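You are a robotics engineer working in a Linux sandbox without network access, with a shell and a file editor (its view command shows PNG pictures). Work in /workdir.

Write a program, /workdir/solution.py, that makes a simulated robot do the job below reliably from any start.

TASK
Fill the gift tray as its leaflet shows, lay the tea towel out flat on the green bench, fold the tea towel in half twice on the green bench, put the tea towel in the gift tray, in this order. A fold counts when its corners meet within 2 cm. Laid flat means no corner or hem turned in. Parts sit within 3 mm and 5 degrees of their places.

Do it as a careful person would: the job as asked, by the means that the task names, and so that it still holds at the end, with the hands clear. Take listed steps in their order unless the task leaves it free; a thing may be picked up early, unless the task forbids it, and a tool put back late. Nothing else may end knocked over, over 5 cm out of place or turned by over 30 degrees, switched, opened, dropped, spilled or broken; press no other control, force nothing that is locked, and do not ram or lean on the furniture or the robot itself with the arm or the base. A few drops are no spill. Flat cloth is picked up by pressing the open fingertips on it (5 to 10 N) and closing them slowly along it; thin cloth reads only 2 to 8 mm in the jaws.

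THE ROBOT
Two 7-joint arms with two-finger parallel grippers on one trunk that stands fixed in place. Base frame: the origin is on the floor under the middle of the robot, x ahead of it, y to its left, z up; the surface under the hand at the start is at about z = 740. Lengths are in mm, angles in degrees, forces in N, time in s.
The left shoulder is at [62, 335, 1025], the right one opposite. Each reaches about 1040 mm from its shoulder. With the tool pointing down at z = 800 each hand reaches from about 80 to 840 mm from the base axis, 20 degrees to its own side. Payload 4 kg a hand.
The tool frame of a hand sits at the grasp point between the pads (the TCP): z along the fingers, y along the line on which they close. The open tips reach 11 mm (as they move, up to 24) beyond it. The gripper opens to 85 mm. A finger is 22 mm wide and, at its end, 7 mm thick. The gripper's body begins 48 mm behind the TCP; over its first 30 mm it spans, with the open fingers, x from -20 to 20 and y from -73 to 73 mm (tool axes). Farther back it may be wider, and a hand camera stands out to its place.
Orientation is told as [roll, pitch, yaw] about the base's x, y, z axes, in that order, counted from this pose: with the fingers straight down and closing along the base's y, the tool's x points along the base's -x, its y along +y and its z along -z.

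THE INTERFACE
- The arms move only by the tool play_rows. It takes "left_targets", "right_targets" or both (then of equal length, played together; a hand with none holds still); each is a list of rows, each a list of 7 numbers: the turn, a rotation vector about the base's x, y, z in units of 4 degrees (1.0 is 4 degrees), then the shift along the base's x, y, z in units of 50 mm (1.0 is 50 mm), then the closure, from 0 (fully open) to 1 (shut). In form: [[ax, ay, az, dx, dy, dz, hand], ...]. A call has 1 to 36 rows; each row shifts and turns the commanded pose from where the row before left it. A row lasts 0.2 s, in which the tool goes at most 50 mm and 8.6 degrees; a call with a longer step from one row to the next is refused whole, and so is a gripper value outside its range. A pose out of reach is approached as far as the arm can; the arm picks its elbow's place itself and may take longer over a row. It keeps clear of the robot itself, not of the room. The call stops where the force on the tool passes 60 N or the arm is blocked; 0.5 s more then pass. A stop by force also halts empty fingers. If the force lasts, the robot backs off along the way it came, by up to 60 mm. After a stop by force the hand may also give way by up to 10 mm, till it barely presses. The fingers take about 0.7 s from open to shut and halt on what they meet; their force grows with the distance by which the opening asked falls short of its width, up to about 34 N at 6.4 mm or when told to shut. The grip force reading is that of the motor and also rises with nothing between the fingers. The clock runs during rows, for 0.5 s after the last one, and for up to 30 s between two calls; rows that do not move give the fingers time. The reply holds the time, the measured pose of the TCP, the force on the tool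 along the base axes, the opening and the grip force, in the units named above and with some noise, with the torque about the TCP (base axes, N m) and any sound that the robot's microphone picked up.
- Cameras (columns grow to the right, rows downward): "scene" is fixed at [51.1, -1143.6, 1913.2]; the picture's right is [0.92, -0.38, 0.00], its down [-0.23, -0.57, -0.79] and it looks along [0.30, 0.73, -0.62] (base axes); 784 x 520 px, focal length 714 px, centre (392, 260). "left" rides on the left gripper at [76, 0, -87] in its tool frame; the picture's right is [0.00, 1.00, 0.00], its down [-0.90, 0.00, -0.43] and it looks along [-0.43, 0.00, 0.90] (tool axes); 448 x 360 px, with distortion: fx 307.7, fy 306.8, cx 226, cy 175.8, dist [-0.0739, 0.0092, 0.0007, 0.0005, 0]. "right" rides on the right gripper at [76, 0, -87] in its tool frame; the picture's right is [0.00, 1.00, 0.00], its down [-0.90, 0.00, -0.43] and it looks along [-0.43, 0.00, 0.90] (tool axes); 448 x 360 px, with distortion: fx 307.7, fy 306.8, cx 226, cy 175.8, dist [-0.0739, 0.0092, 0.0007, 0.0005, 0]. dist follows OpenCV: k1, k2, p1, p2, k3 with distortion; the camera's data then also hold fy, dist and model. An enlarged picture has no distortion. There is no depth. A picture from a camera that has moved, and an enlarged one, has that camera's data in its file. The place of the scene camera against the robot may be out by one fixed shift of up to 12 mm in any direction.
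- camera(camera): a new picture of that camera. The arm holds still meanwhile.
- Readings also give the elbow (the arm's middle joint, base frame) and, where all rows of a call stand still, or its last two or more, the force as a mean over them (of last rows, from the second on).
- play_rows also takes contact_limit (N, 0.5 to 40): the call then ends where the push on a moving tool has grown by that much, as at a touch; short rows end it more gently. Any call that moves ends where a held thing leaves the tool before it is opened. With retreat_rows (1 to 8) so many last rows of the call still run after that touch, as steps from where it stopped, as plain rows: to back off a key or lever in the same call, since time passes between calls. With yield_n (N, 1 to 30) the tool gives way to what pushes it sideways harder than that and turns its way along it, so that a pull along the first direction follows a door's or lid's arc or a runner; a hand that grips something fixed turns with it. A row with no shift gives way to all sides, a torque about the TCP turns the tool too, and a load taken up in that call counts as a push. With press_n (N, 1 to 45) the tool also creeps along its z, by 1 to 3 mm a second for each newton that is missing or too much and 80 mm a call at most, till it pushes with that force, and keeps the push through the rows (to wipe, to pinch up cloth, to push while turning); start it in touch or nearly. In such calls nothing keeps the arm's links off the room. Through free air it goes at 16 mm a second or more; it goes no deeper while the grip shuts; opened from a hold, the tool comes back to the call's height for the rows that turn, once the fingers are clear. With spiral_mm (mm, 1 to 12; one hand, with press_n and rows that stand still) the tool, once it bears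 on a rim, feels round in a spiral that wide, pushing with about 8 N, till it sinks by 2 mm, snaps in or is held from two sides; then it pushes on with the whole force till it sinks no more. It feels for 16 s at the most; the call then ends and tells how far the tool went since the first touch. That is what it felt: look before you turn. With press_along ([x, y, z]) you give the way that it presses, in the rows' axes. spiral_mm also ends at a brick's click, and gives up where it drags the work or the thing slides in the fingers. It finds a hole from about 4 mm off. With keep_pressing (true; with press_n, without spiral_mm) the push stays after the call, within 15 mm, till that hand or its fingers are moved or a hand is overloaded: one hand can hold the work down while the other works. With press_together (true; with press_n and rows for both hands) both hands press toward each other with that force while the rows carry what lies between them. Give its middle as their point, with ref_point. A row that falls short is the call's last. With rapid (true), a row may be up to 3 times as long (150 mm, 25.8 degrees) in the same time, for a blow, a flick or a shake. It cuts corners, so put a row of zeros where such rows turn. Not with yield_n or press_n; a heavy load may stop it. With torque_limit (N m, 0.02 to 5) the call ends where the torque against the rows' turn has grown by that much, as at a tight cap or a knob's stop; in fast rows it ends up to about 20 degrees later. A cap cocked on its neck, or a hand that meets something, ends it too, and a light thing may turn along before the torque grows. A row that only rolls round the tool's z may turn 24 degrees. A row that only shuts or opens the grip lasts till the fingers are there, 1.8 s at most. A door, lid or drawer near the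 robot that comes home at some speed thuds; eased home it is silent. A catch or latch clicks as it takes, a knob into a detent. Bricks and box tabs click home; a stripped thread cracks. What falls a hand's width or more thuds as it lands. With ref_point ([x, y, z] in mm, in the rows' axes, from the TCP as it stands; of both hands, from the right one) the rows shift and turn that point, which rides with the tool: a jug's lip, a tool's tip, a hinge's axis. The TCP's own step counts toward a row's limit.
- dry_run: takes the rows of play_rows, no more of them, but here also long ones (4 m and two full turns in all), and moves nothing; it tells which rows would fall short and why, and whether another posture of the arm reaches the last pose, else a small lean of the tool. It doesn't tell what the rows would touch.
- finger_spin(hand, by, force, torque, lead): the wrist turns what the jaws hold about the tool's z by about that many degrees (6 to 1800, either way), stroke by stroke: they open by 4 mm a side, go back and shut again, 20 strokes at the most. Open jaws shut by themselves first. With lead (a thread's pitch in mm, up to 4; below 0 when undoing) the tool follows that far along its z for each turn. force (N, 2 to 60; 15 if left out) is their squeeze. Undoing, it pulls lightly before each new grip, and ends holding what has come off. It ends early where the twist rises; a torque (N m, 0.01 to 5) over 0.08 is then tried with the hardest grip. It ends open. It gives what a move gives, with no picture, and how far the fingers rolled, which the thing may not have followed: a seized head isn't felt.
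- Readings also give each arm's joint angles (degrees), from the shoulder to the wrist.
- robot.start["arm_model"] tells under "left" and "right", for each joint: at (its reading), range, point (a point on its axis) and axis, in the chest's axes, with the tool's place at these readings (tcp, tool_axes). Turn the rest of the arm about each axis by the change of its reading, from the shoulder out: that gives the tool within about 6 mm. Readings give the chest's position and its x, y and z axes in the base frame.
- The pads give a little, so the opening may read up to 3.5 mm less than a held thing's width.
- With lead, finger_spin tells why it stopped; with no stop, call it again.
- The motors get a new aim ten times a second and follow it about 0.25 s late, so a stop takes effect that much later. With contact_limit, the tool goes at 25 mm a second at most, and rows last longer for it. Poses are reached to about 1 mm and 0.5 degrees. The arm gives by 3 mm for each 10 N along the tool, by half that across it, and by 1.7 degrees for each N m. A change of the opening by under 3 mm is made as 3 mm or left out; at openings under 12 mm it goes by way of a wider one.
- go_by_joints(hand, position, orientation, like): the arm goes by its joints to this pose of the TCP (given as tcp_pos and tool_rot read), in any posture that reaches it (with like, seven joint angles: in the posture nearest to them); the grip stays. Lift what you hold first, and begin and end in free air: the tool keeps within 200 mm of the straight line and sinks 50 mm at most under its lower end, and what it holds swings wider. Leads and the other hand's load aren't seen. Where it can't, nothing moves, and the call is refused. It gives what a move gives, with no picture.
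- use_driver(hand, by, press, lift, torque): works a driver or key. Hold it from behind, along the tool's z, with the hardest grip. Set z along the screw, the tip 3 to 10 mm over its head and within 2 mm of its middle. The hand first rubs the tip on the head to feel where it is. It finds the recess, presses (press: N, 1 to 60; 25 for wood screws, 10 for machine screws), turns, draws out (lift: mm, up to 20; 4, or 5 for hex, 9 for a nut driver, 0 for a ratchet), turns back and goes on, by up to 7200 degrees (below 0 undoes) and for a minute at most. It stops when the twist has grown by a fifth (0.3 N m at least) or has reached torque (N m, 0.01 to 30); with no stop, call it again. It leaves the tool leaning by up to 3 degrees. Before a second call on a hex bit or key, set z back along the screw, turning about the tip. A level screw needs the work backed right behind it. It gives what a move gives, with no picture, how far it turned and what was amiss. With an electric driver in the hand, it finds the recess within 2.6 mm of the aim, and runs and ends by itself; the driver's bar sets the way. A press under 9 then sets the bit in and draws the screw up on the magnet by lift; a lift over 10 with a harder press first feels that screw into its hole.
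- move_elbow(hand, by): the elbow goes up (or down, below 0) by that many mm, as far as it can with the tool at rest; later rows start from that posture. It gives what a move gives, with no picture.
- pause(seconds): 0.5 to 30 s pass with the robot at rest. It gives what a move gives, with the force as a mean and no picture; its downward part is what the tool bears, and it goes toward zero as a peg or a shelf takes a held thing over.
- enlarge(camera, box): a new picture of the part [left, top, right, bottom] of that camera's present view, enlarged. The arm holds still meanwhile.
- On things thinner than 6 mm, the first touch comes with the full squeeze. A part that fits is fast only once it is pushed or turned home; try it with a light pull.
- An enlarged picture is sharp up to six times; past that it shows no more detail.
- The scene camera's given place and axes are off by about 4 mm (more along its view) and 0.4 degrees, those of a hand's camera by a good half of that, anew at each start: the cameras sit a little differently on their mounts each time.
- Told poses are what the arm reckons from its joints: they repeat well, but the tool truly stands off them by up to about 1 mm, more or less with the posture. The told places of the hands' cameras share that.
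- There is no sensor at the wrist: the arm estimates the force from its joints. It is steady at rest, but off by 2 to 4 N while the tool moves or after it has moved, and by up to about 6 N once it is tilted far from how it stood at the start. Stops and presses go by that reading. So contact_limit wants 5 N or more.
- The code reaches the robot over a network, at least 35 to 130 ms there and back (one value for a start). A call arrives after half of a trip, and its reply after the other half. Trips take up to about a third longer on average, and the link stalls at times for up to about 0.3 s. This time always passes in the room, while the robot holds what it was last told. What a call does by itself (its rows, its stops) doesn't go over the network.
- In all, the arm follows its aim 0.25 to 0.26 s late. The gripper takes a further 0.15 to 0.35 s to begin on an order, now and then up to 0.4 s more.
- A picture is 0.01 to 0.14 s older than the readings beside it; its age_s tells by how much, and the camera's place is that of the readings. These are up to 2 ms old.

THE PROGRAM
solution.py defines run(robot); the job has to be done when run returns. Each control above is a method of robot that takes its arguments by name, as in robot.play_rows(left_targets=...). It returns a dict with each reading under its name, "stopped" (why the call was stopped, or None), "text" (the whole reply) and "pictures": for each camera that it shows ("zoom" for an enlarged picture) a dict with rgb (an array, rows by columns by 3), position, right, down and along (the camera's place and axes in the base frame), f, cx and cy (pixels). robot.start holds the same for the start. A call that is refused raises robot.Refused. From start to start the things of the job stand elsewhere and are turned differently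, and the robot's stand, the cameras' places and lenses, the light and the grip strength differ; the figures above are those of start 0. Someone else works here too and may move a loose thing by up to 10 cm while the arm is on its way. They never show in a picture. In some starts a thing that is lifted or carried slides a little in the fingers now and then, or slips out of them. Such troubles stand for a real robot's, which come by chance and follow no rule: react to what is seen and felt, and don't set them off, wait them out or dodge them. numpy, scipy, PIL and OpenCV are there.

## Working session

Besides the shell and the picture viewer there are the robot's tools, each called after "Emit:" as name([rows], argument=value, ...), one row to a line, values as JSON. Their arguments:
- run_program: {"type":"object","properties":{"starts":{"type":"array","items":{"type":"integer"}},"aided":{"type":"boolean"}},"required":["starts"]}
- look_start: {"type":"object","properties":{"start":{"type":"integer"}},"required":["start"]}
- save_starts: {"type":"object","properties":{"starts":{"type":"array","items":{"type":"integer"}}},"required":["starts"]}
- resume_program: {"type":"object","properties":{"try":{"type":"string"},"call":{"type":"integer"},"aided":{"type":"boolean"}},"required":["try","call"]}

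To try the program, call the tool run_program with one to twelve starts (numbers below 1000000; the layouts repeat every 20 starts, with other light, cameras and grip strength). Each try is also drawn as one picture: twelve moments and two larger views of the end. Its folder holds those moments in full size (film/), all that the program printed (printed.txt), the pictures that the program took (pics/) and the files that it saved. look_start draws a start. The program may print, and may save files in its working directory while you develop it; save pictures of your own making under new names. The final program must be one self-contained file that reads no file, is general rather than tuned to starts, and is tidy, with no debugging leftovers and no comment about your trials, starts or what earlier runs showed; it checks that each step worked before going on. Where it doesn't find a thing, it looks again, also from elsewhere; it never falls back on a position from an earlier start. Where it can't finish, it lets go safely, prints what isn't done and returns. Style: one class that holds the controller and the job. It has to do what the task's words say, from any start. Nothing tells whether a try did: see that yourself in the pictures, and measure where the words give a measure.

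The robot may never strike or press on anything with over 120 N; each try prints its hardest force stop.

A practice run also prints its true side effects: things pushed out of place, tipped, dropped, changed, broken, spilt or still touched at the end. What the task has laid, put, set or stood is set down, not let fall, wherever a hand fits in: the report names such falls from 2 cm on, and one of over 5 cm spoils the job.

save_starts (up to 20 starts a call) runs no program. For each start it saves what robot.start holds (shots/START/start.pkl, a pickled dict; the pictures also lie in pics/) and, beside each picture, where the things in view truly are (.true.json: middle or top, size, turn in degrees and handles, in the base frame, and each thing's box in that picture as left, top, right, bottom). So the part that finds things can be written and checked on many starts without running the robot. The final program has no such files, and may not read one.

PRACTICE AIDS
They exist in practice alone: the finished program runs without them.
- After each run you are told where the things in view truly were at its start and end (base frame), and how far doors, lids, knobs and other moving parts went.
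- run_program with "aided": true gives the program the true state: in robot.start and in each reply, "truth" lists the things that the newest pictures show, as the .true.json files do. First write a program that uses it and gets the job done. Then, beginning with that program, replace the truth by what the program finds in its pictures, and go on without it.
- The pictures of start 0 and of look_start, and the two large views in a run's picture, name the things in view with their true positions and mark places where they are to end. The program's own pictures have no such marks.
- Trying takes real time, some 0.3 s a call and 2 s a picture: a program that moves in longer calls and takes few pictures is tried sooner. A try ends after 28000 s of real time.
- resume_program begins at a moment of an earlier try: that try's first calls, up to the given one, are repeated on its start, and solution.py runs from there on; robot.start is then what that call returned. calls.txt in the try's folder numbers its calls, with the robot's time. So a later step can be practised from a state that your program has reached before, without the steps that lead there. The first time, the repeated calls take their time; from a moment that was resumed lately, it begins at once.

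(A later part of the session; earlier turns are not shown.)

View /workdir/view/a.png

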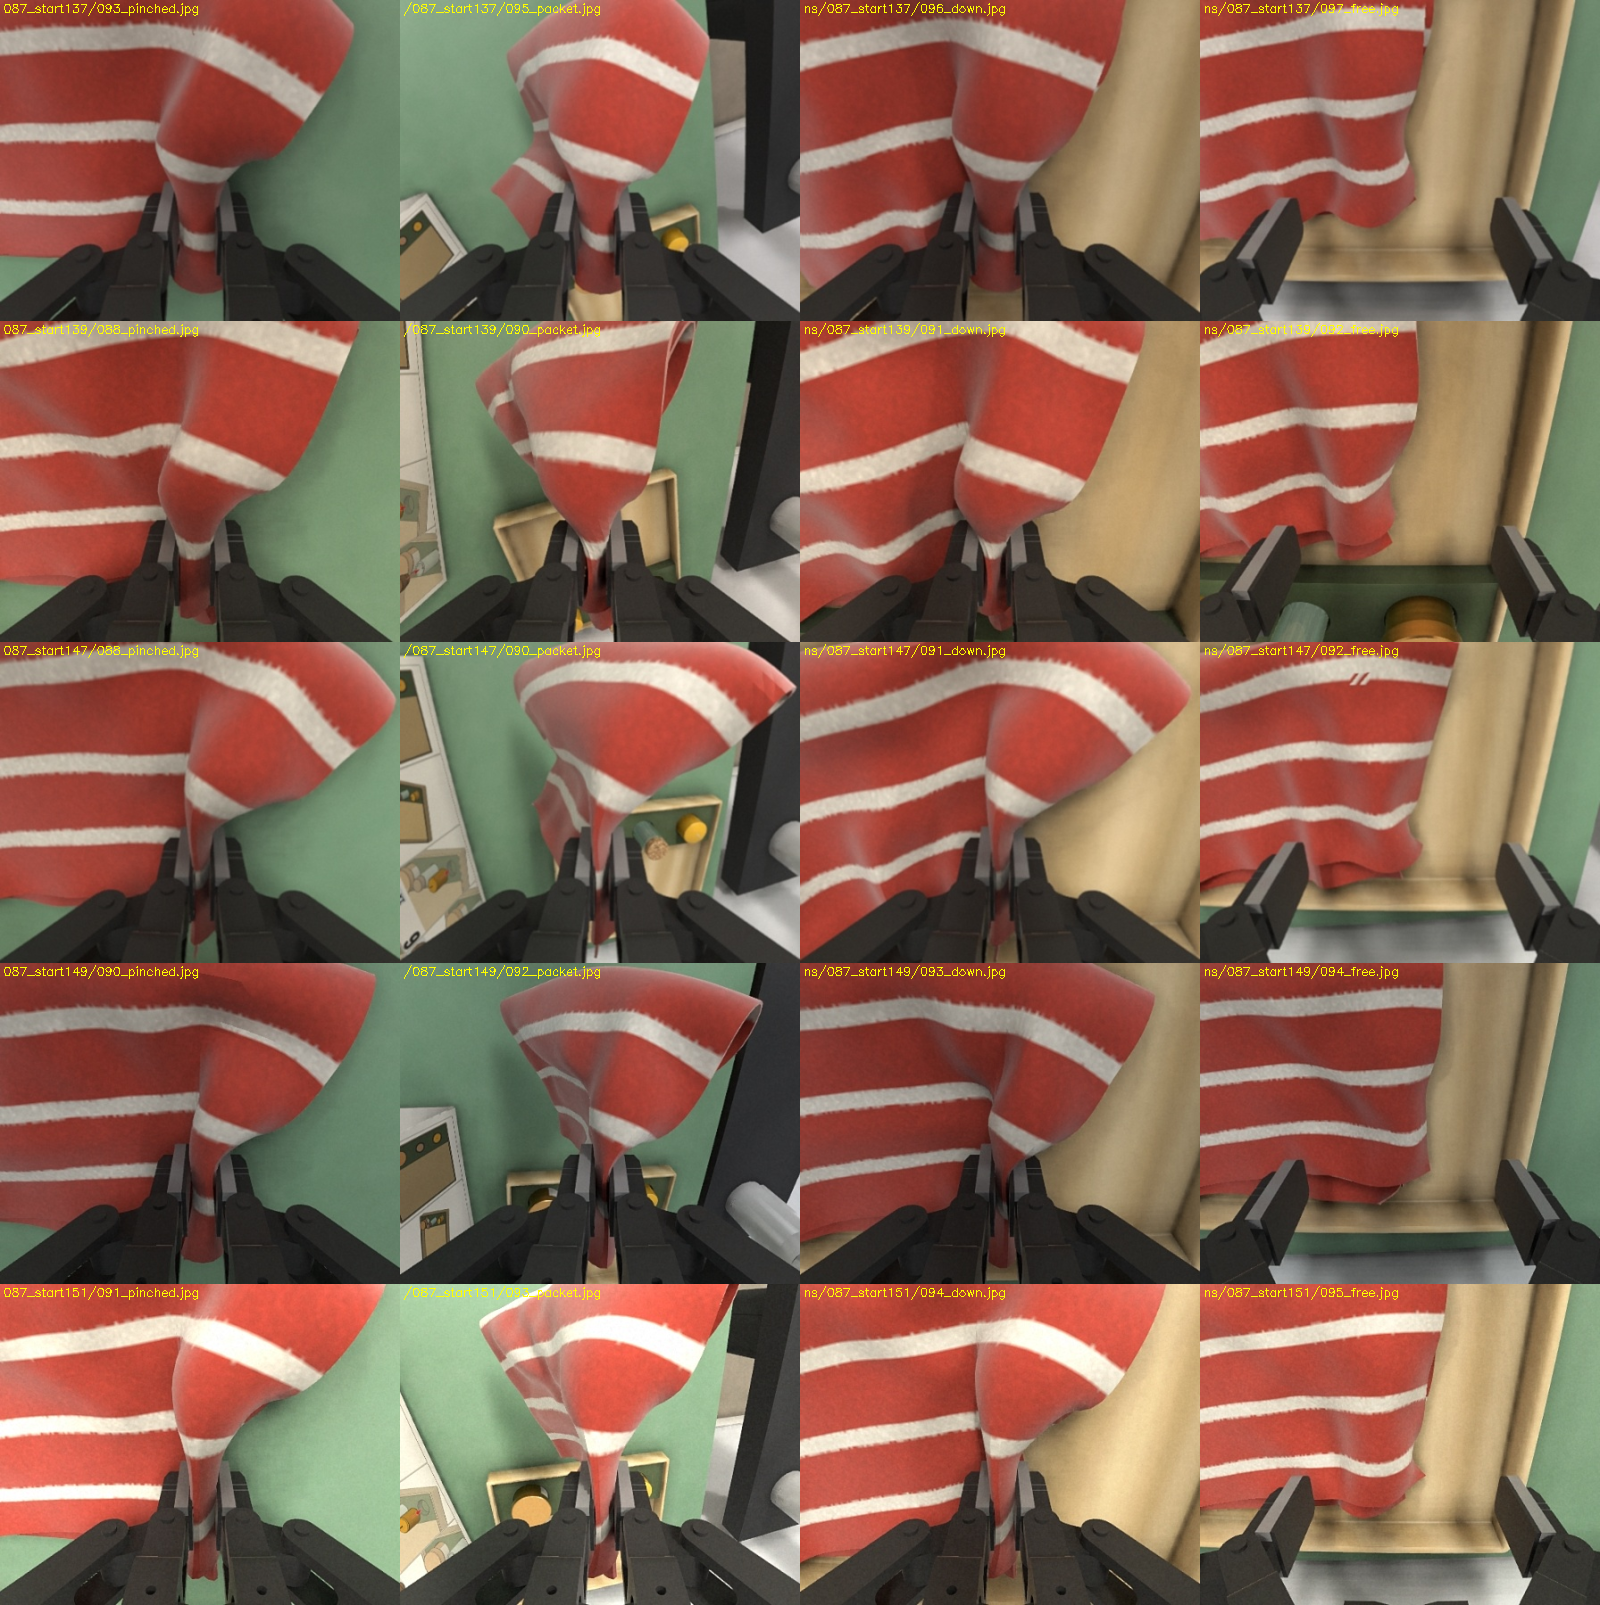

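```bash
cd /workdir; sed -n '/def raise_elbow/,/^$/p;/def rise/,/^$/p' dev/*.py | head -40; grep -n "R pinched.*\[2.0, 4.0\]" -B14 runs/087_start137/log.txt | cut -c1-300 | grep '^[0-9]*-\['; grep -c "meet the other" runs/087_*/log.txt; for s in 139 141 151 136; do awk '/R STATE.*folds 1/{p=1} p&&/^\[/{print} /R pinched/{p=0}' runs/087_start$s/log.txt | head -3 | cut -c1-330; done; python3 tools/seq.py 087 138 140 141 142 143 149 151 153 | cut -c1-170
```

```text
    def rise(self, height=930.0):
        """Lifts whichever hands are lower than this, straight up."""
        low = {hand: (self.at(self.position(hand), height), None) for hand in HANDS if self.position(hand)[2] < height - 5}
        if low:
            self.move(low)

    def raise_elbow(self, limit=-8.0):
        """Keeps the left elbow from sinking outward to the wall."""
        for _ in range(2):
            if self.state["left_joint angles"][2] < limit:
                self.call("move_elbow", hand="left", by=120)
            limit -= 15.0

516-[367 t600]  L p[517.2 -214.2 977.8] a[172 14 0] F[-3.8 21.2 -4.8] o85.2 g0.0 j3=-6 j7=-48 ey=60 R p[345.7 -204.6 970.6] a[170 0 -6] F[5.1 -24.4 5.6] o85.2 g0.1 j3=-7 j7=-25 ey=-329 
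517-[368 t602]  L p[500.9 -213.7 861.9] a[176 10 -6] F[-1.4 -0.2 -0.2] o85.2 g0.1 j3=-32 j7=-63 ey=46 R p[333.2 -186.5 866.8] a[178 0 0] F[0.7 -0.9 -0.3] o85.2 g0.1 j3=-9 j7=-35 ey=-293 
522-[371 t604]  L p[504.7 -220.1 794.7] a[175 12 -5] F[-1.4 -13.1 -0.3] o60.0 g0.1 j3=-30 j7=-66 ey=43 R p[336.1 -189.2 795.6] a[177 1 -1] F[-0.2 11.7 1.5] o60.4 g0.0 j3=-5 j7=-37 ey=-261 
523-[372 t606]  L p[500.6 -248.7 762.1] a[174 11 -2] F[1.8 1.2 0.8] o60.0 g0.1 j3=-32 j7=-65 ey=31 R p[336.5 -206.1 763.4] a[175 2 1] F[-0.4 -1.3 -0.9] o60.4 g0.2 j3=1 j7=-37 ey=-233 stops so far: 1, the hardest at 60 N | stopped in row 3 (left hand): the force on the tool passed its limit at 60 N (
524-[373 t607] {'press_n': 8, 'press_along': [0.0, 0.0, -1.0]} L p[497.7 -253.0 762.1] a[173 12 0] F[-0.4 0.1 7.1] o61.2 g3.2 j3=-32 j7=-66 ey=36 R p[336.0 -204.5 760.1] a[174 1 -1] F[-1.8 -0.4 7.6] o61.2 g2.9 j3=-3 j7=-35 ey=-250 stops so far: 1, the hardest at 60 N
525-[374 t610] {'press_n': 8, 'press_along': [0.0, 0.0, -1.0]} L p[498.4 -229.9 772.3] a[172 12 0] F[-4.9 1.4 13.3] o2.0 g35.6 j3=-32 j7=-67 ey=58 R p[340.4 -181.5 766.8] a[174 1 0] F[1.6 -3.3 5.9] o4.0 g11.0 j3=-2 j7=-38 ey=-233 stops so far: 1, the hardest at 60 N
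runs/087_start136/log.txt:0
runs/087_start137/log.txt:5
runs/087_start138/log.txt:2
runs/087_start139/log.txt:7
runs/087_start140/log.txt:0
runs/087_start141/log.txt:2
runs/087_start142/log.txt:0
runs/087_start143/log.txt:0
runs/087_start147/log.txt:4
runs/087_start149/log.txt:0
runs/087_start151/log.txt:0
runs/087_start153/log.txt:0
[337 t523]  L p[523.2 -177.0 897.6] a[-178 11 -1] F[-1.0 14.2 2.3] o84.8 g0.0 j3=30 j7=-45 ey=20 R p[360.3 -194.2 898.2] a[175 -1 -4] F[1.6 -13.8 -3.6] o85.3 g0.0 j3=-62 j7=-56 ey=-421 left hand out of reach, approached as far as the arm can: row 16 (row 16: the arm would meet the other arm; short by 19.0 mm and 7.0 degrees)
[338 t524]  L p[523.6 -177.5 897.9] a[-178 11 -1] F[0.0 0.1 -0.6] o84.8 g0.1 j3=30 j7=-44 ey=21 R p[360.2 -194.0 898.2] a[174 -1 -5] F[0.2 -0.3 -0.3] o85.3 g0.0 j3=-62 j7=-56 ey=-422 left hand out of reach, approached as far as the arm can: row 1 (row 1: the arm would meet the other arm; short by 25.0 mm and 4.0 degrees) | right
[341 t526]  L p[527.0 -183.5 827.9] a[178 12 -2] F[-0.4 10.6 -5.9] o60.1 g0.0 j3=31 j7=-40 ey=1 R p[357.1 -194.5 815.8] a[174 0 -5] F[0.8 -11.2 4.8] o60.1 g0.1 j3=-47 j7=-70 ey=-392 left hand out of reach, approached as far as the arm can: row 4 (row 4: the arm would meet the other arm; short by 20.0 mm and 1.0 degrees) | stops 
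[285 t420]  L p[525.0 -140.2 885.9] a[-163 9 -3] F[-0.9 -1.3 0.0] o84.7 g0.1 j3=-30 j7=-80 ey=107 R p[384.8 -181.9 888.1] a[164 -1 -3] F[1.2 0.6 0.0] o85.1 g0.0 j3=-48 j7=-63 ey=-382 left hand out of reach, approached as far as the arm can: row 13 (row 13: the arm would meet the other arm; short by 6.0 mm and 2.0 degrees) | head
[286 t421] move_elbow {'hand': 'left', 'by': 120} L p[524.7 -140.4 886.4] a[-164 9 -2] F[-1.8 -0.9 1.3] o84.7 g0.1 j3=-24 j7=-77 ey=101 left hand out of reach, approached as far as the arm can: row 1 | head pan, tilt: [17.0, 54.0]
[287 t423]  L p[528.5 -146.7 883.7] a[-166 9 -3] F[-0.9 -1.2 0.4] o84.7 g0.0 j3=-25 j7=-75 ey=96 R p[385.4 -181.1 881.5] a[169 -1 -3] F[1.8 2.5 0.9] o85.1 g0.0 j3=-21 j7=-42 ey=-322 left hand out of reach, approached as far as the arm can: row 1 (row 1: the arm would meet the other arm; short by 10.0 mm and 3.0 degrees) | head p
[389 t680]  L p[548.8 -207.9 903.8] a[179 13 -1] F[-10.6 21.7 -3.0] o85.1 g0.1 j3=-28 j7=-60 ey=65 R p[381.0 -221.4 900.1] a[177 -1 -6] F[6.7 -22.0 2.2] o85.1 g0.0 j3=-56 j7=-42 ey=-423 
[390 t682]  L p[540.8 -209.2 865.5] a[-178 11 -6] F[-0.6 0.0 0.2] o85.1 g0.2 j3=-31 j7=-62 ey=31 R p[368.5 -201.4 868.4] a[-176 1 0] F[-0.9 -1.2 -1.6] o85.1 g0.1 j3=-51 j7=-50 ey=-389 
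[393 t684]  L p[540.6 -212.8 793.9] a[-178 11 -5] F[1.9 -16.5 -0.3] o60.5 g0.0 j3=-30 j7=-66 ey=34 R p[369.8 -203.9 795.8] a[-176 1 -1] F[-6.1 17.3 1.8] o60.5 g0.1 j3=-38 j7=-61 ey=-361 
[483 t725]  L p[527.2 -124.6 899.8] a[-176 0 -3] F[-1.8 2.3 1.0] o85.2 g0.0 j3=-40 j7=-62 ey=128 R p[349.7 -135.1 900.2] a[-176 0 -3] F[-0.4 0.0 1.9] o85.2 g0.2 j3=-64 j7=-62 ey=-390 
[484 t727] move_elbow {'hand': 'left', 'by': 120} L p[527.4 -124.0 900.0] a[-176 0 -3] F[0.3 1.3 0.4] o85.2 g0.2 j3=-8 j7=-52 ey=94 left hand out of reach, approached as far as the arm can: row 1
[485 t728]  L p[525.8 -122.8 868.8] a[-176 0 -3] F[-0.3 0.5 1.1] o85.2 g0.1 j3=-8 j7=-52 ey=93 R p[348.1 -135.5 868.5] a[-176 0 -3] F[-0.8 0.3 0.3] o85.2 g0.1 j3=-58 j7=-66 ey=-377 
087_start138 
  [032 0.22 [89,200,102,235,291,57]] f-1: P[3.0] t238 P[2.7] t355 P[2.3] S461
  [038 0.55 [268,232,431,430,509,243]] f-1: way 0 near (again) P[0.0,1.9] !in the fingers
  [043 0.58 [267,243,429,424,507,232]] f-1: way 0 near (again) P[1.9,9.5] S384
  [048 0.89 [232,279,435,419,519,473]] f-1: way 0 near P[2.3,1.9] S385
  [053 0.98 [286,283,419,430,520,502]] fs:
  [056 0.99 [294,293,432,424,528,510]] f0: (again) P[1.5,1.9] S265
  [071 0.5 [284,297,5,11,292,289]] f1: P[3.4,8.4]
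  [086 0.27 [24,89,5,90,84,22]] f2: P[6.1] real time 2245 END [094 0.25 [18,245,19,272,258,37]]
087_start140 
  [034 0.2 [83,151,128,193,244,135]] f-1: P[1.9] t325 P[2.7] S459
  [038 0.53 [246,271,389,424,507,194]] f-1: way 0 near P[2.7,1.9] S385
  [043 0.95 [292,271,432,418,524,495]] fs:
  [046 0.97 [294,287,427,424,526,504]] f0: P[2.7,1.9] S258
  [061 0.5 [294,290,15,30,277,308]] f-1: P[3.0] t74 (again) (again) P[3.0] !on the bench
  [068 0.23 [127,56,39,153,38,97]] f-1: P[4.6] !on the bench
  [071 0.18 [180,20,26,178,13,160]] f-1: P[7.2] !on the bench
  [074 0.17 [168,10,27,153,21,144]] f-1: P[7.2] !on the bench real time 3044 END [076 0.1 [183,136,58,273,94,152]]
087_start141 
  [032 0.25 [97,243,85,238,319,71]] f-1: P[1.5] t316 P[2.9] S459
  [036 0.59 [283,258,413,414,513,191]] f-1: way 0 near P[6.5,2.5] S383
  [041 1.0 [296,291,432,424,525,512]] fs:
  [044 1.0 [295,291,430,432,525,518]] f0: P[2.5,2.1] S262
  [059 0.5 [292,286,5,15,285,293]] f1: P[2.1,6.8]
  [074 0.25 [25,11,19,14,14,17]] f-1: P[4.4] !on the bench
  [078 0.21 [124,63,56,7,117,70]] f-1: P[3.2] t249 P[3.6] t228 (again) P[3.2] t246 P[3.6] t246 P[12.7] S411
  [088 0.43 [91,93,418,401,373,427]] f-1: P[2.5] t174 P[8.7] t286 P[2.9] t287 P[3.6] t289 P[7.6] S460 real time 3902 END [096 0.2 [246,222,243,279,37,388]]
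087_start142 
  [033 0.22 [105,169,101,202,250,129]] f-1: P[2.0] t311 P[3.2] S461
  [037 0.6 [289,270,421,414,499,193]] f-1: way 0 near P[2.9,1.2] !in the fingers
  [042 0.26 [277,181,184,275,153,102]] f-1: P[2.3] t202 (again) (again) P[3.5] t246 P[3.5] t193 P[3.2] t322 P[12.8] S460
  [052 0.59 [275,230,418,404,495,214]] f-1: way 0 near (again) P[2.0,2.9] S383
  [057 0.87 [230,248,432,411,486,481]] f-1: way 0 near P[2.3,2.0] S385
  [062 0.88 [222,248,420,435,486,489]] f-1: way 0 near P[2.9,2.3] S385
  [067 0.97 [292,292,434,416,521,511]] fs:
  [070 1.0 [295,293,433,432,527,519]] f0: P[4.9,2.9] S264 real time 3102 END [070 1.0 [295,293,433,432,527,519]]
087_start143 
  [032 0.29 [86,118,263,218,275,242]] f-1: P[2.4] t224 P[2.8] t172 (again) P[3.1] t259 (again) P[3.8] t282 P[11.9] S459
  [042 0.55 [244,102,348,414,272,437]] f-1: way 0 near P[2.4,2.4] S387 !in the fingers
  [048 0.28 [61,211,279,305,319,230]] f-1: (again) P[3.1] t298 P[2.4] t342 (again) P[3.5] S457
  [054 0.59 [274,197,422,418,513,242]] f-1: way 0 near (again) P[2.1,2.4] S370
  [059 0.86 [196,293,435,429,510,478]] f-1: way 0 near P[1.8,2.4] S381
  [064 0.99 [291,292,431,418,521,509]] fs:
  [067 1.0 [290,295,432,433,528,516]] f0: (again) P[1.8,1.8] S268 !in the fingers real time 3020 END [067 1.0 [290,295,432,433,528,516]]
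087_start149 
  [033 0.25 [91,136,176,193,254,169]] f-1: P[2.5] t302 P[2.5] t267 P[3.2] t329 P[2.5] S459
  [041 0.62 [242,287,405,426,511,203]] f-1: way 0 near P[2.0,2.5] S386
  [046 0.94 [281,252,431,416,514,486]] f-1: way 0 far P[2.5,3.5] S383
  [052 0.94 [288,255,432,415,512,494]] fs:
  [055 0.96 [286,274,429,422,518,500]] f-1: way 0 far (again) P[2.0,2.8] S385
  [061 1.0 [290,292,429,422,522,509]] fs:
  [065 1.0 [292,292,427,428,523,512]] f0: P[2.0,2.5] S265 !in the fingers
  [074 0.51 [291,275,33,19,287,282]] f1: P[2.8,2.5]
  [087 0.27 [10,28,35,17,12,43]] f2: P[11.2] real time 2742 END [095 0.26 [23,19,41,19,22,32]]
087_start151 
  [032 0.23 [80,210,96,233,290,91]] f-1: P[2.3] t248 (again) P[3.7] t136 (again) P[4.4] !on the bench
  [039 0.2 [98,130,180,95,83,96]] f-1: P[3.7] t156 P[2.8] t326 P[2.8] S459
  [045 0.43 [229,246,298,424,518,181]] f-1: way 0 near P[2.1,2.8] S385
  [050 0.78 [232,166,434,408,485,443]] f-1: way 0 near P[2.3,2.1] S384
  [055 0.98 [283,293,425,426,523,504]] fs:
  [058 1.0 [291,295,432,420,528,506]] f0: P[2.1,2.1] S262
  [073 0.52 [292,297,6,4,293,296]] f1: P[3.7,5.3]
  [088 0.26 [20,25,6,14,19,23]] f2: P[9.2] real time 3214 END [096 0.25 [10,31,8,21,23,13]]
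087_start153 
  [032 0.2 [79,167,136,232,281,131]] f-1: P[3.3] t221 P[2.9] t188 P[2.9] t279 P[2.9] t233 (again) P[4.0] t258 P[3.3] S430
  [044 0.55 [179,269,395,403,459,244]] f-1: way 0 near P[2.4,2.9] S385
  [049 0.49 [144,226,418,311,443,277]] f-1: way 0 near (again) P[2.0,2.9] S386
  [054 0.51 [215,214,405,417,417,295]] f-1: way 0 near !towel was moved
  [056 0.51 [215,214,405,417,417,295]] f-1: way 0 near !towel was moved
  [058 0.51 [215,214,405,417,417,295]] f-1: way 0 near P[2.0,3.5] S386
  [063 0.53 [207,278,413,419,412,281]] f-1: way 0 near P[2.0,2.9] S386
  [068 0.55 [197,279,404,417,408,279]] f-1: way 0 far !towel was moved
  [070 0.55 [197,279,404,417,408,279]] f-1: way 0 near (again) P[2.0,2.0] S385
  [075 0.6 [154,277,427,421,485,290]] f-1: way 0 near (again) P[2.4,1.5] S386 real time 3110 END [075 0.6 [154,277,427,421,485,290]]
```

```bash
cd /workdir; for r in 077 087; do for f in runs/${r}_*/log.txt; do awk -v f=${f:5:12} '/R view/{v=$0; sub(/.*open/,"",v)} /R folded\? [12]/{s=$0; sub(/# R folded\?/,"",s); print f, s, "|", v}' $f; done; done | sort -k2,2 -s | cut -c1-170; sed -n '/def from_above/,/^$/p;/def towel_mask/,/^$/p;/def is_red/,/^$/p;/def picture/,/^$/p' dev/30_see.py
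```

```text
077_start125  1 [294. 214. 297. 215.] gaps [5. 5. 4. 1.] 1.014 [0.97, 1.0, 0.97, 0.97] |  0.52 top 756 d [295,274,33,11,286,283]
077_start126  1 [300. 214. 298. 216.] gaps [5. 2. 3. 1.] 1.013 [0.98, 0.99, 0.93, 0.84] |  0.52 top 757 d [296,281,19,10,296,282]
077_start128  1 [293. 210. 297. 212.] gaps [4. 2. 4. 5.] 1.012 [0.95, 1.0, 1.0, 0.94] |  0.5 top 760 d [290,281,9,9,286,285]
077_start130  1 [299. 211. 299. 209.] gaps [4. 2. 8. 3.] 1.012 [0.95, 0.99, 0.98, 0.91] |  0.5 top 761 d [292,281,6,16,283,290]
077_start130  1 [285. 222. 239. 205.] gaps [ 7.  3.  5. 21.] 1.003 [0.99, 0.98, 0.85, 0.94] |  0.45 top 775 d [286,147,6,139,147,286]
077_start132  1 [294. 213. 299. 211.] gaps [4. 1. 5. 1.] 1.015 [0.96, 0.99, 1.0, 0.97] |  0.51 top 758 d [293,277,19,15,288,282]
077_start133  1 [297. 217. 298. 192.] gaps [ 0.  6.  2. 10.] 1.017 [0.97, 1.0, 0.98, 0.83] |  0.49 top 760 d [295,277,18,16,286,286]
077_start134  1 [295. 214. 298. 211.] gaps [5. 1. 3. 5.] 1.013 [0.98, 0.99, 1.0, 0.96] |  0.51 top 757 d [293,287,10,8,290,290]
077_start135  1 [292. 213. 299. 211.] gaps [4. 5. 2. 2.] 1.015 [0.99, 1.0, 1.0, 0.96] |  0.5 top 758 d [293,265,29,18,287,271]
087_start136  1 [304. 210. 293. 213.] gaps [9. 1. 2. 2.] 1.014 [0.93, 0.99, 0.99, 0.98] |  0.51 top 754 d [291,295,16,15,283,303]
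087_start137  1 [294. 214. 299. 210.] gaps [2. 2. 2. 5.] 1.017 [0.99, 0.99, 1.0, 0.96] |  0.51 top 754 d [292,282,13,7,287,287]
087_start137  1 [295. 213. 297. 211.] gaps [2. 3. 2. 6.] 1.016 [0.99, 0.95, 1.0, 0.96] |  0.51 top 754 d [292,282,13,7,287,287]
087_start138  1 [296. 210. 296. 209.] gaps [1. 2. 2. 4.] 1.016 [0.99, 1.0, 1.0, 0.97] |  0.5 top 757 d [284,297,5,11,292,289]
087_start139  1 [302. 211. 294. 210.] gaps [5. 3. 2. 8.] 1.012 [0.99, 0.98, 0.99, 0.97] |  0.5 top 756 d [296,285,3,17,283,297]
087_start139  1 [290. 211. 295. 212.] gaps [7. 3. 6. 5.] 1.012 [1.0, 0.99, 0.99, 0.94] |  0.49 top 764 d [287,258,20,17,274,270]
087_start140  1 [309. 213. 298. 209.] gaps [18.  2.  3.  4.] 1.011 [0.98, 0.99, 0.97, 0.99] |  0.5 top 758 d [294,290,15,30,277,308]
087_start141  1 [299. 217. 296. 206.] gaps [6. 4. 1. 8.] 1.014 [1.0, 0.99, 1.0, 0.97] |  0.5 top 758 d [292,286,5,15,285,293]
087_start147  1 [294. 215. 297. 211.] gaps [4. 3. 3. 3.] 1.015 [0.95, 0.97, 0.99, 0.98] |  0.51 top 759 d [290,284,22,16,285,290]
087_start147  1 [294. 215. 297. 212.] gaps [4. 2. 3. 3.] 1.015 [0.97, 0.98, 0.98, 0.98] |  0.51 top 759 d [290,284,22,16,285,290]
087_start149  1 [292. 217. 297. 209.] gaps [7. 2. 2. 3.] 1.014 [0.95, 0.98, 0.98, 0.88] |  0.51 top 760 d [291,275,33,19,287,282]
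087_start151  1 [296. 214. 296. 210.] gaps [2. 1. 1. 3.] 1.015 [0.99, 1.0, 1.0, 0.99] |  0.52 top 751 d [292,297,6,4,293,296]
077_start125  2 [159. 210. 154. 225.] gaps [16.  5.  1.  1.] 1.003 [0.86, 0.99, 1.0, 1.0] |  0.27 top 760 d [18,33,13,8,26,27]
077_start125  2 [159. 210. 154. 225.] gaps [16.  5.  1.  1.] 1.003 [0.86, 0.99, 1.0, 1.0] |  0.27 top 760 d [18,33,13,8,26,27]
077_start125  2 [150. 195.  93. 169.] gaps [19. 24.  7. 11.] 0.977 [0.7, 0.58, 0.74, 0.79] |  0.18 top 789 d [33,30,5,12,25,37]
077_start126  2 [157. 214. 151. 219.] gaps [11.  5.  2.  3.] 1.011 [0.97, 0.98, 0.99, 0.99] |  0.26 top 769 d [17,12,16,10,16,20]
077_start128  2 [153. 210. 152. 221.] gaps [5. 6. 1. 3.] 1.015 [0.99, 0.99, 1.0, 1.0] |  0.27 top 760 d [22,23,7,7,22,21]
077_start128  2 [153. 210. 152. 221.] gaps [5. 6. 1. 3.] 1.015 [0.99, 0.99, 1.0, 1.0] |  0.27 top 760 d [22,23,7,7,22,21]
077_start128  2 [147. 198. 131. 151.] gaps [25. 10.  2. 15.] 1.044 [0.45, 0.75, 0.76, 0.89] |  0.21 top 781 d [44,26,19,22,30,30]
077_start132  2 [171. 211. 119. 220.] gaps [8. 4. 5. 5.] 1.027 [0.97, 0.92, 0.94, 0.99] |  0.26 top 777 d [53,63,5,14,58,58]
077_start134  2 [156. 209. 155. 220.] gaps [6. 4. 3. 2.] 1.019 [0.99, 0.97, 0.99, 1.0] |  0.27 top 759 d [24,32,5,14,29,26]
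077_start134  2 [156. 209. 155. 220.] gaps [6. 4. 3. 2.] 1.019 [0.99, 0.97, 0.99, 1.0] |  0.27 top 759 d [24,32,5,14,29,26]
077_start135  2 [157. 210. 158. 223.] gaps [12.  6.  3.  3.] 1.005 [0.95, 0.96, 0.99, 1.0] |  0.27 top 768 d [27,16,25,6,27,11]
077_start135  2 [157. 210. 158. 223.] gaps [12.  6.  3.  3.] 1.005 [0.95, 0.96, 0.99, 1.0] |  0.27 top 768 d [27,16,25,6,27,11]
087_start136  2 [155. 213. 148. 216.] gaps [7. 1. 3. 3.] 1.019 [0.84, 0.76, 0.95, 0.99] |  0.27 top 768 d [3,26,23,12,13,26]
087_start137  2 [146. 213. 149. 219.] gaps [2. 0. 4. 3.] 1.022 [0.94, 0.97, 0.99, 0.99] |  0.27 top 761 d [13,10,4,5,8,15]
087_start138  2 [162. 213. 146. 214.] gaps [ 7.  2.  5. 11.] 1.014 [0.88, 0.95, 0.98, 0.8] |  0.27 top 780 d [24,89,5,90,84,22]
087_start139  2 [157. 216. 147. 218.] gaps [8. 3. 1. 3.] 1.019 [0.98, 0.98, 0.98, 1.0] |  0.27 top 759 d [30,12,17,13,18,17]
087_start141  2 [161. 221. 127. 214.] gaps [9. 2. 6. 6.] 1.014 [0.98, 0.79, 0.78, 1.0] |  0.25 top 781 d [25,11,19,14,14,17]
087_start147  2 [153. 217. 150. 223.] gaps [6. 6. 8. 3.] 1.012 [0.94, 0.97, 0.98, 0.98] |  0.27 top 766 d [17,14,34,16,19,25]
087_start149  2 [145. 218. 139. 216.] gaps [18. 11.  4.  3.] 1.008 [0.97, 0.98, 0.99, 1.0] |  0.27 top 763 d [10,28,35,17,12,43]
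087_start151  2 [147. 213. 139. 216.] gaps [7. 7. 2. 1.] 1.018 [0.98, 0.99, 0.99, 0.99] |  0.26 top 763 d [20,25,6,14,19,23]
    def picture(self, hand, around=None, radius=None):
        """A new picture from a hand at rest; with a point and a radius, that spot enlarged."""
        if around is None:
            picture = dict(self.call("camera", camera=hand)["pictures"][hand])
        else:
            lens = self.lens(hand, self.position(hand), self.axes(hand))
            size = np.array(lens["rgb"].shape[1::-1], float)
            half = np.minimum(radius * lens["f"] / ((around - lens["position"]) @ lens["along"]) * size / size[1], size / 2)
            middle = np.clip(self.project(lens, around), half, size - half)
            box = [int(value) for value in (*(middle - half), *(middle + half))]
            picture = dict(self.call("enlarge", camera=hand, box=box)["pictures"]["zoom"])
        return self.develop(picture, hand, self.position(hand), self.opening(hand))

    def from_above(self, pictures, height, grid=None):
        """The tints on a level plane, each from the picture that sees it most steeply, and where any does."""
        grid = self.grid if grid is None else grid
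        points = np.dstack([grid, np.full(grid.shape[:2], height)])
        tints, best = np.zeros(points.shape, np.float32), np.full(grid.shape[:2], np.inf)
        for picture in pictures:
            tint, free = self.sample(picture, points, "tint", "free")
            slant = np.linalg.norm(grid - picture["position"][:2], axis=-1) / (picture["position"][2] - height)
            better = (free > 0.99) & (slant < best)
            tints[better], best[better] = tint[better], slant[better]
        return tints, best < 1.3

    def is_red(tints):
        return (tints[..., 0] > 0.68) & (tints[..., 1] > -0.25)

    def towel_mask(self, tints, seen, cell=CELL, least=2000.0):
        """The towel: the largest red patch, with the white stripes between."""
        red = self.is_red(tints) & seen
        near = cv2.dilate(red.astype(np.uint8), self.disc(13, cell)) > 0
        cloth = near & seen & (tints[..., 0] + tints[..., 1] > 0.24) & (tints[..., 1] > -0.06) | red
        cloth = cv2.morphologyEx(cloth.astype(np.uint8), cv2.MORPH_CLOSE, self.disc(2, cell))
        labels, count = ndimage.label(cloth)
        reds = np.bincount(labels[red], minlength=count + 1)
        reds[0] = 0
        return (labels == np.argmax(reds)) & (reds.max() * cell ** 2 > least)
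```

```bash
cd /workdir; for d in runs/07[0-9]_start7 runs/08[0-6]_start7; do echo $d $(stat -c %y $d/log.txt | cut -c12-19) $(tail -1 $d/log.txt) $(wc -l < $d/calls.txt); done; cat exp/m8.py exp/m9.py
```

```text
runs/070_start7 04:41:51 # real time 48 375
runs/071_start7 04:49:25 # real time 354 378
runs/072_start7 04:58:13 # real time 158 401
runs/073_start7 05:06:27 # real time 231 408
runs/074_start7 05:14:53 # real time 178 451
runs/075_start7 05:18:41 # real time 36 425
runs/076_start7 05:23:10 # real time 204 474
runs/078_start7 06:43:23 # real time 283 473
runs/079_start7 07:03:04 # real time 863 443
runs/080_start7 07:19:25 # real time 401 213
runs/081_start7 07:35:28 # real time 478 517
runs/082_start7 07:45:07 # real time 228 456
runs/083_start7 07:52:10 # real time 282 461
runs/084_start7 08:01:04 # real time 403 484
runs/085_start7 08:07:22 # real time 117 430
runs/086_start7 08:13:54 # real time 262 442
TRIALS=((82,72,45,4.0),(84,100,45,0.0),(82,72,45,4.0),(84,100,45,0.0))
def experiment(j):
    j.quick('7'); j.steps.append('fold'); j.shots=1
    for k,(width,depth,inset,roll) in enumerate(TRIALS):
        shape=j.view_towel(); j.is_folded(shape,2)
        a,_,_,d=corners=j.squared(shape)
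        inward=-j.leftward(j.unit(a-d))
        grip=Grip(a,j.unit(a-d),inset,inward,width,depth,roll,-1.0)
        j.note('R TRIAL',width,depth,inset,roll)
        j.steps.append('tray')
        j.pinch({'left':grip})
        tip=j.tip('left'); yaw=j.upright('left')[0]
        j.carry({'left':(tip+j.at(8*inward,60),j.leaning(yaw,0*inward))},step=18.0)
        j.debug_held('packet',['left'])
        j.carry({'left':(j.at(tip[:2]-(0 if k else -5)*inward-(0,25.0 if k==0 else 0),BENCH+8),j.leaning(yaw,0*inward))},step=12.0,still=1)
        j.play({'left': []}, still=3, **PRESS)
        j.spread_fingers({'left':-inward}, 85.0, **PRESS)
        j.lift(['left'],60.0)
        j.debug_held('free',['left'])
        j.steps.append('fold')
def experiment(j):
    j.quick('7'); j.steps.append('fold')
    shape=j.view_towel(); j.is_folded(shape,2)
    j.other_grip=lambda g: g._replace(width=60.0,depth=50.0,roll=3.0)
    try: j.put_in_tray(shape); return
    except Failed as e: j.note('R TROUBLE',e)
    del j.other_grip
    j.steps.append('fold'); shape=j.view_towel(); j.is_folded(shape,2)
    j.put_in_tray(shape)
```

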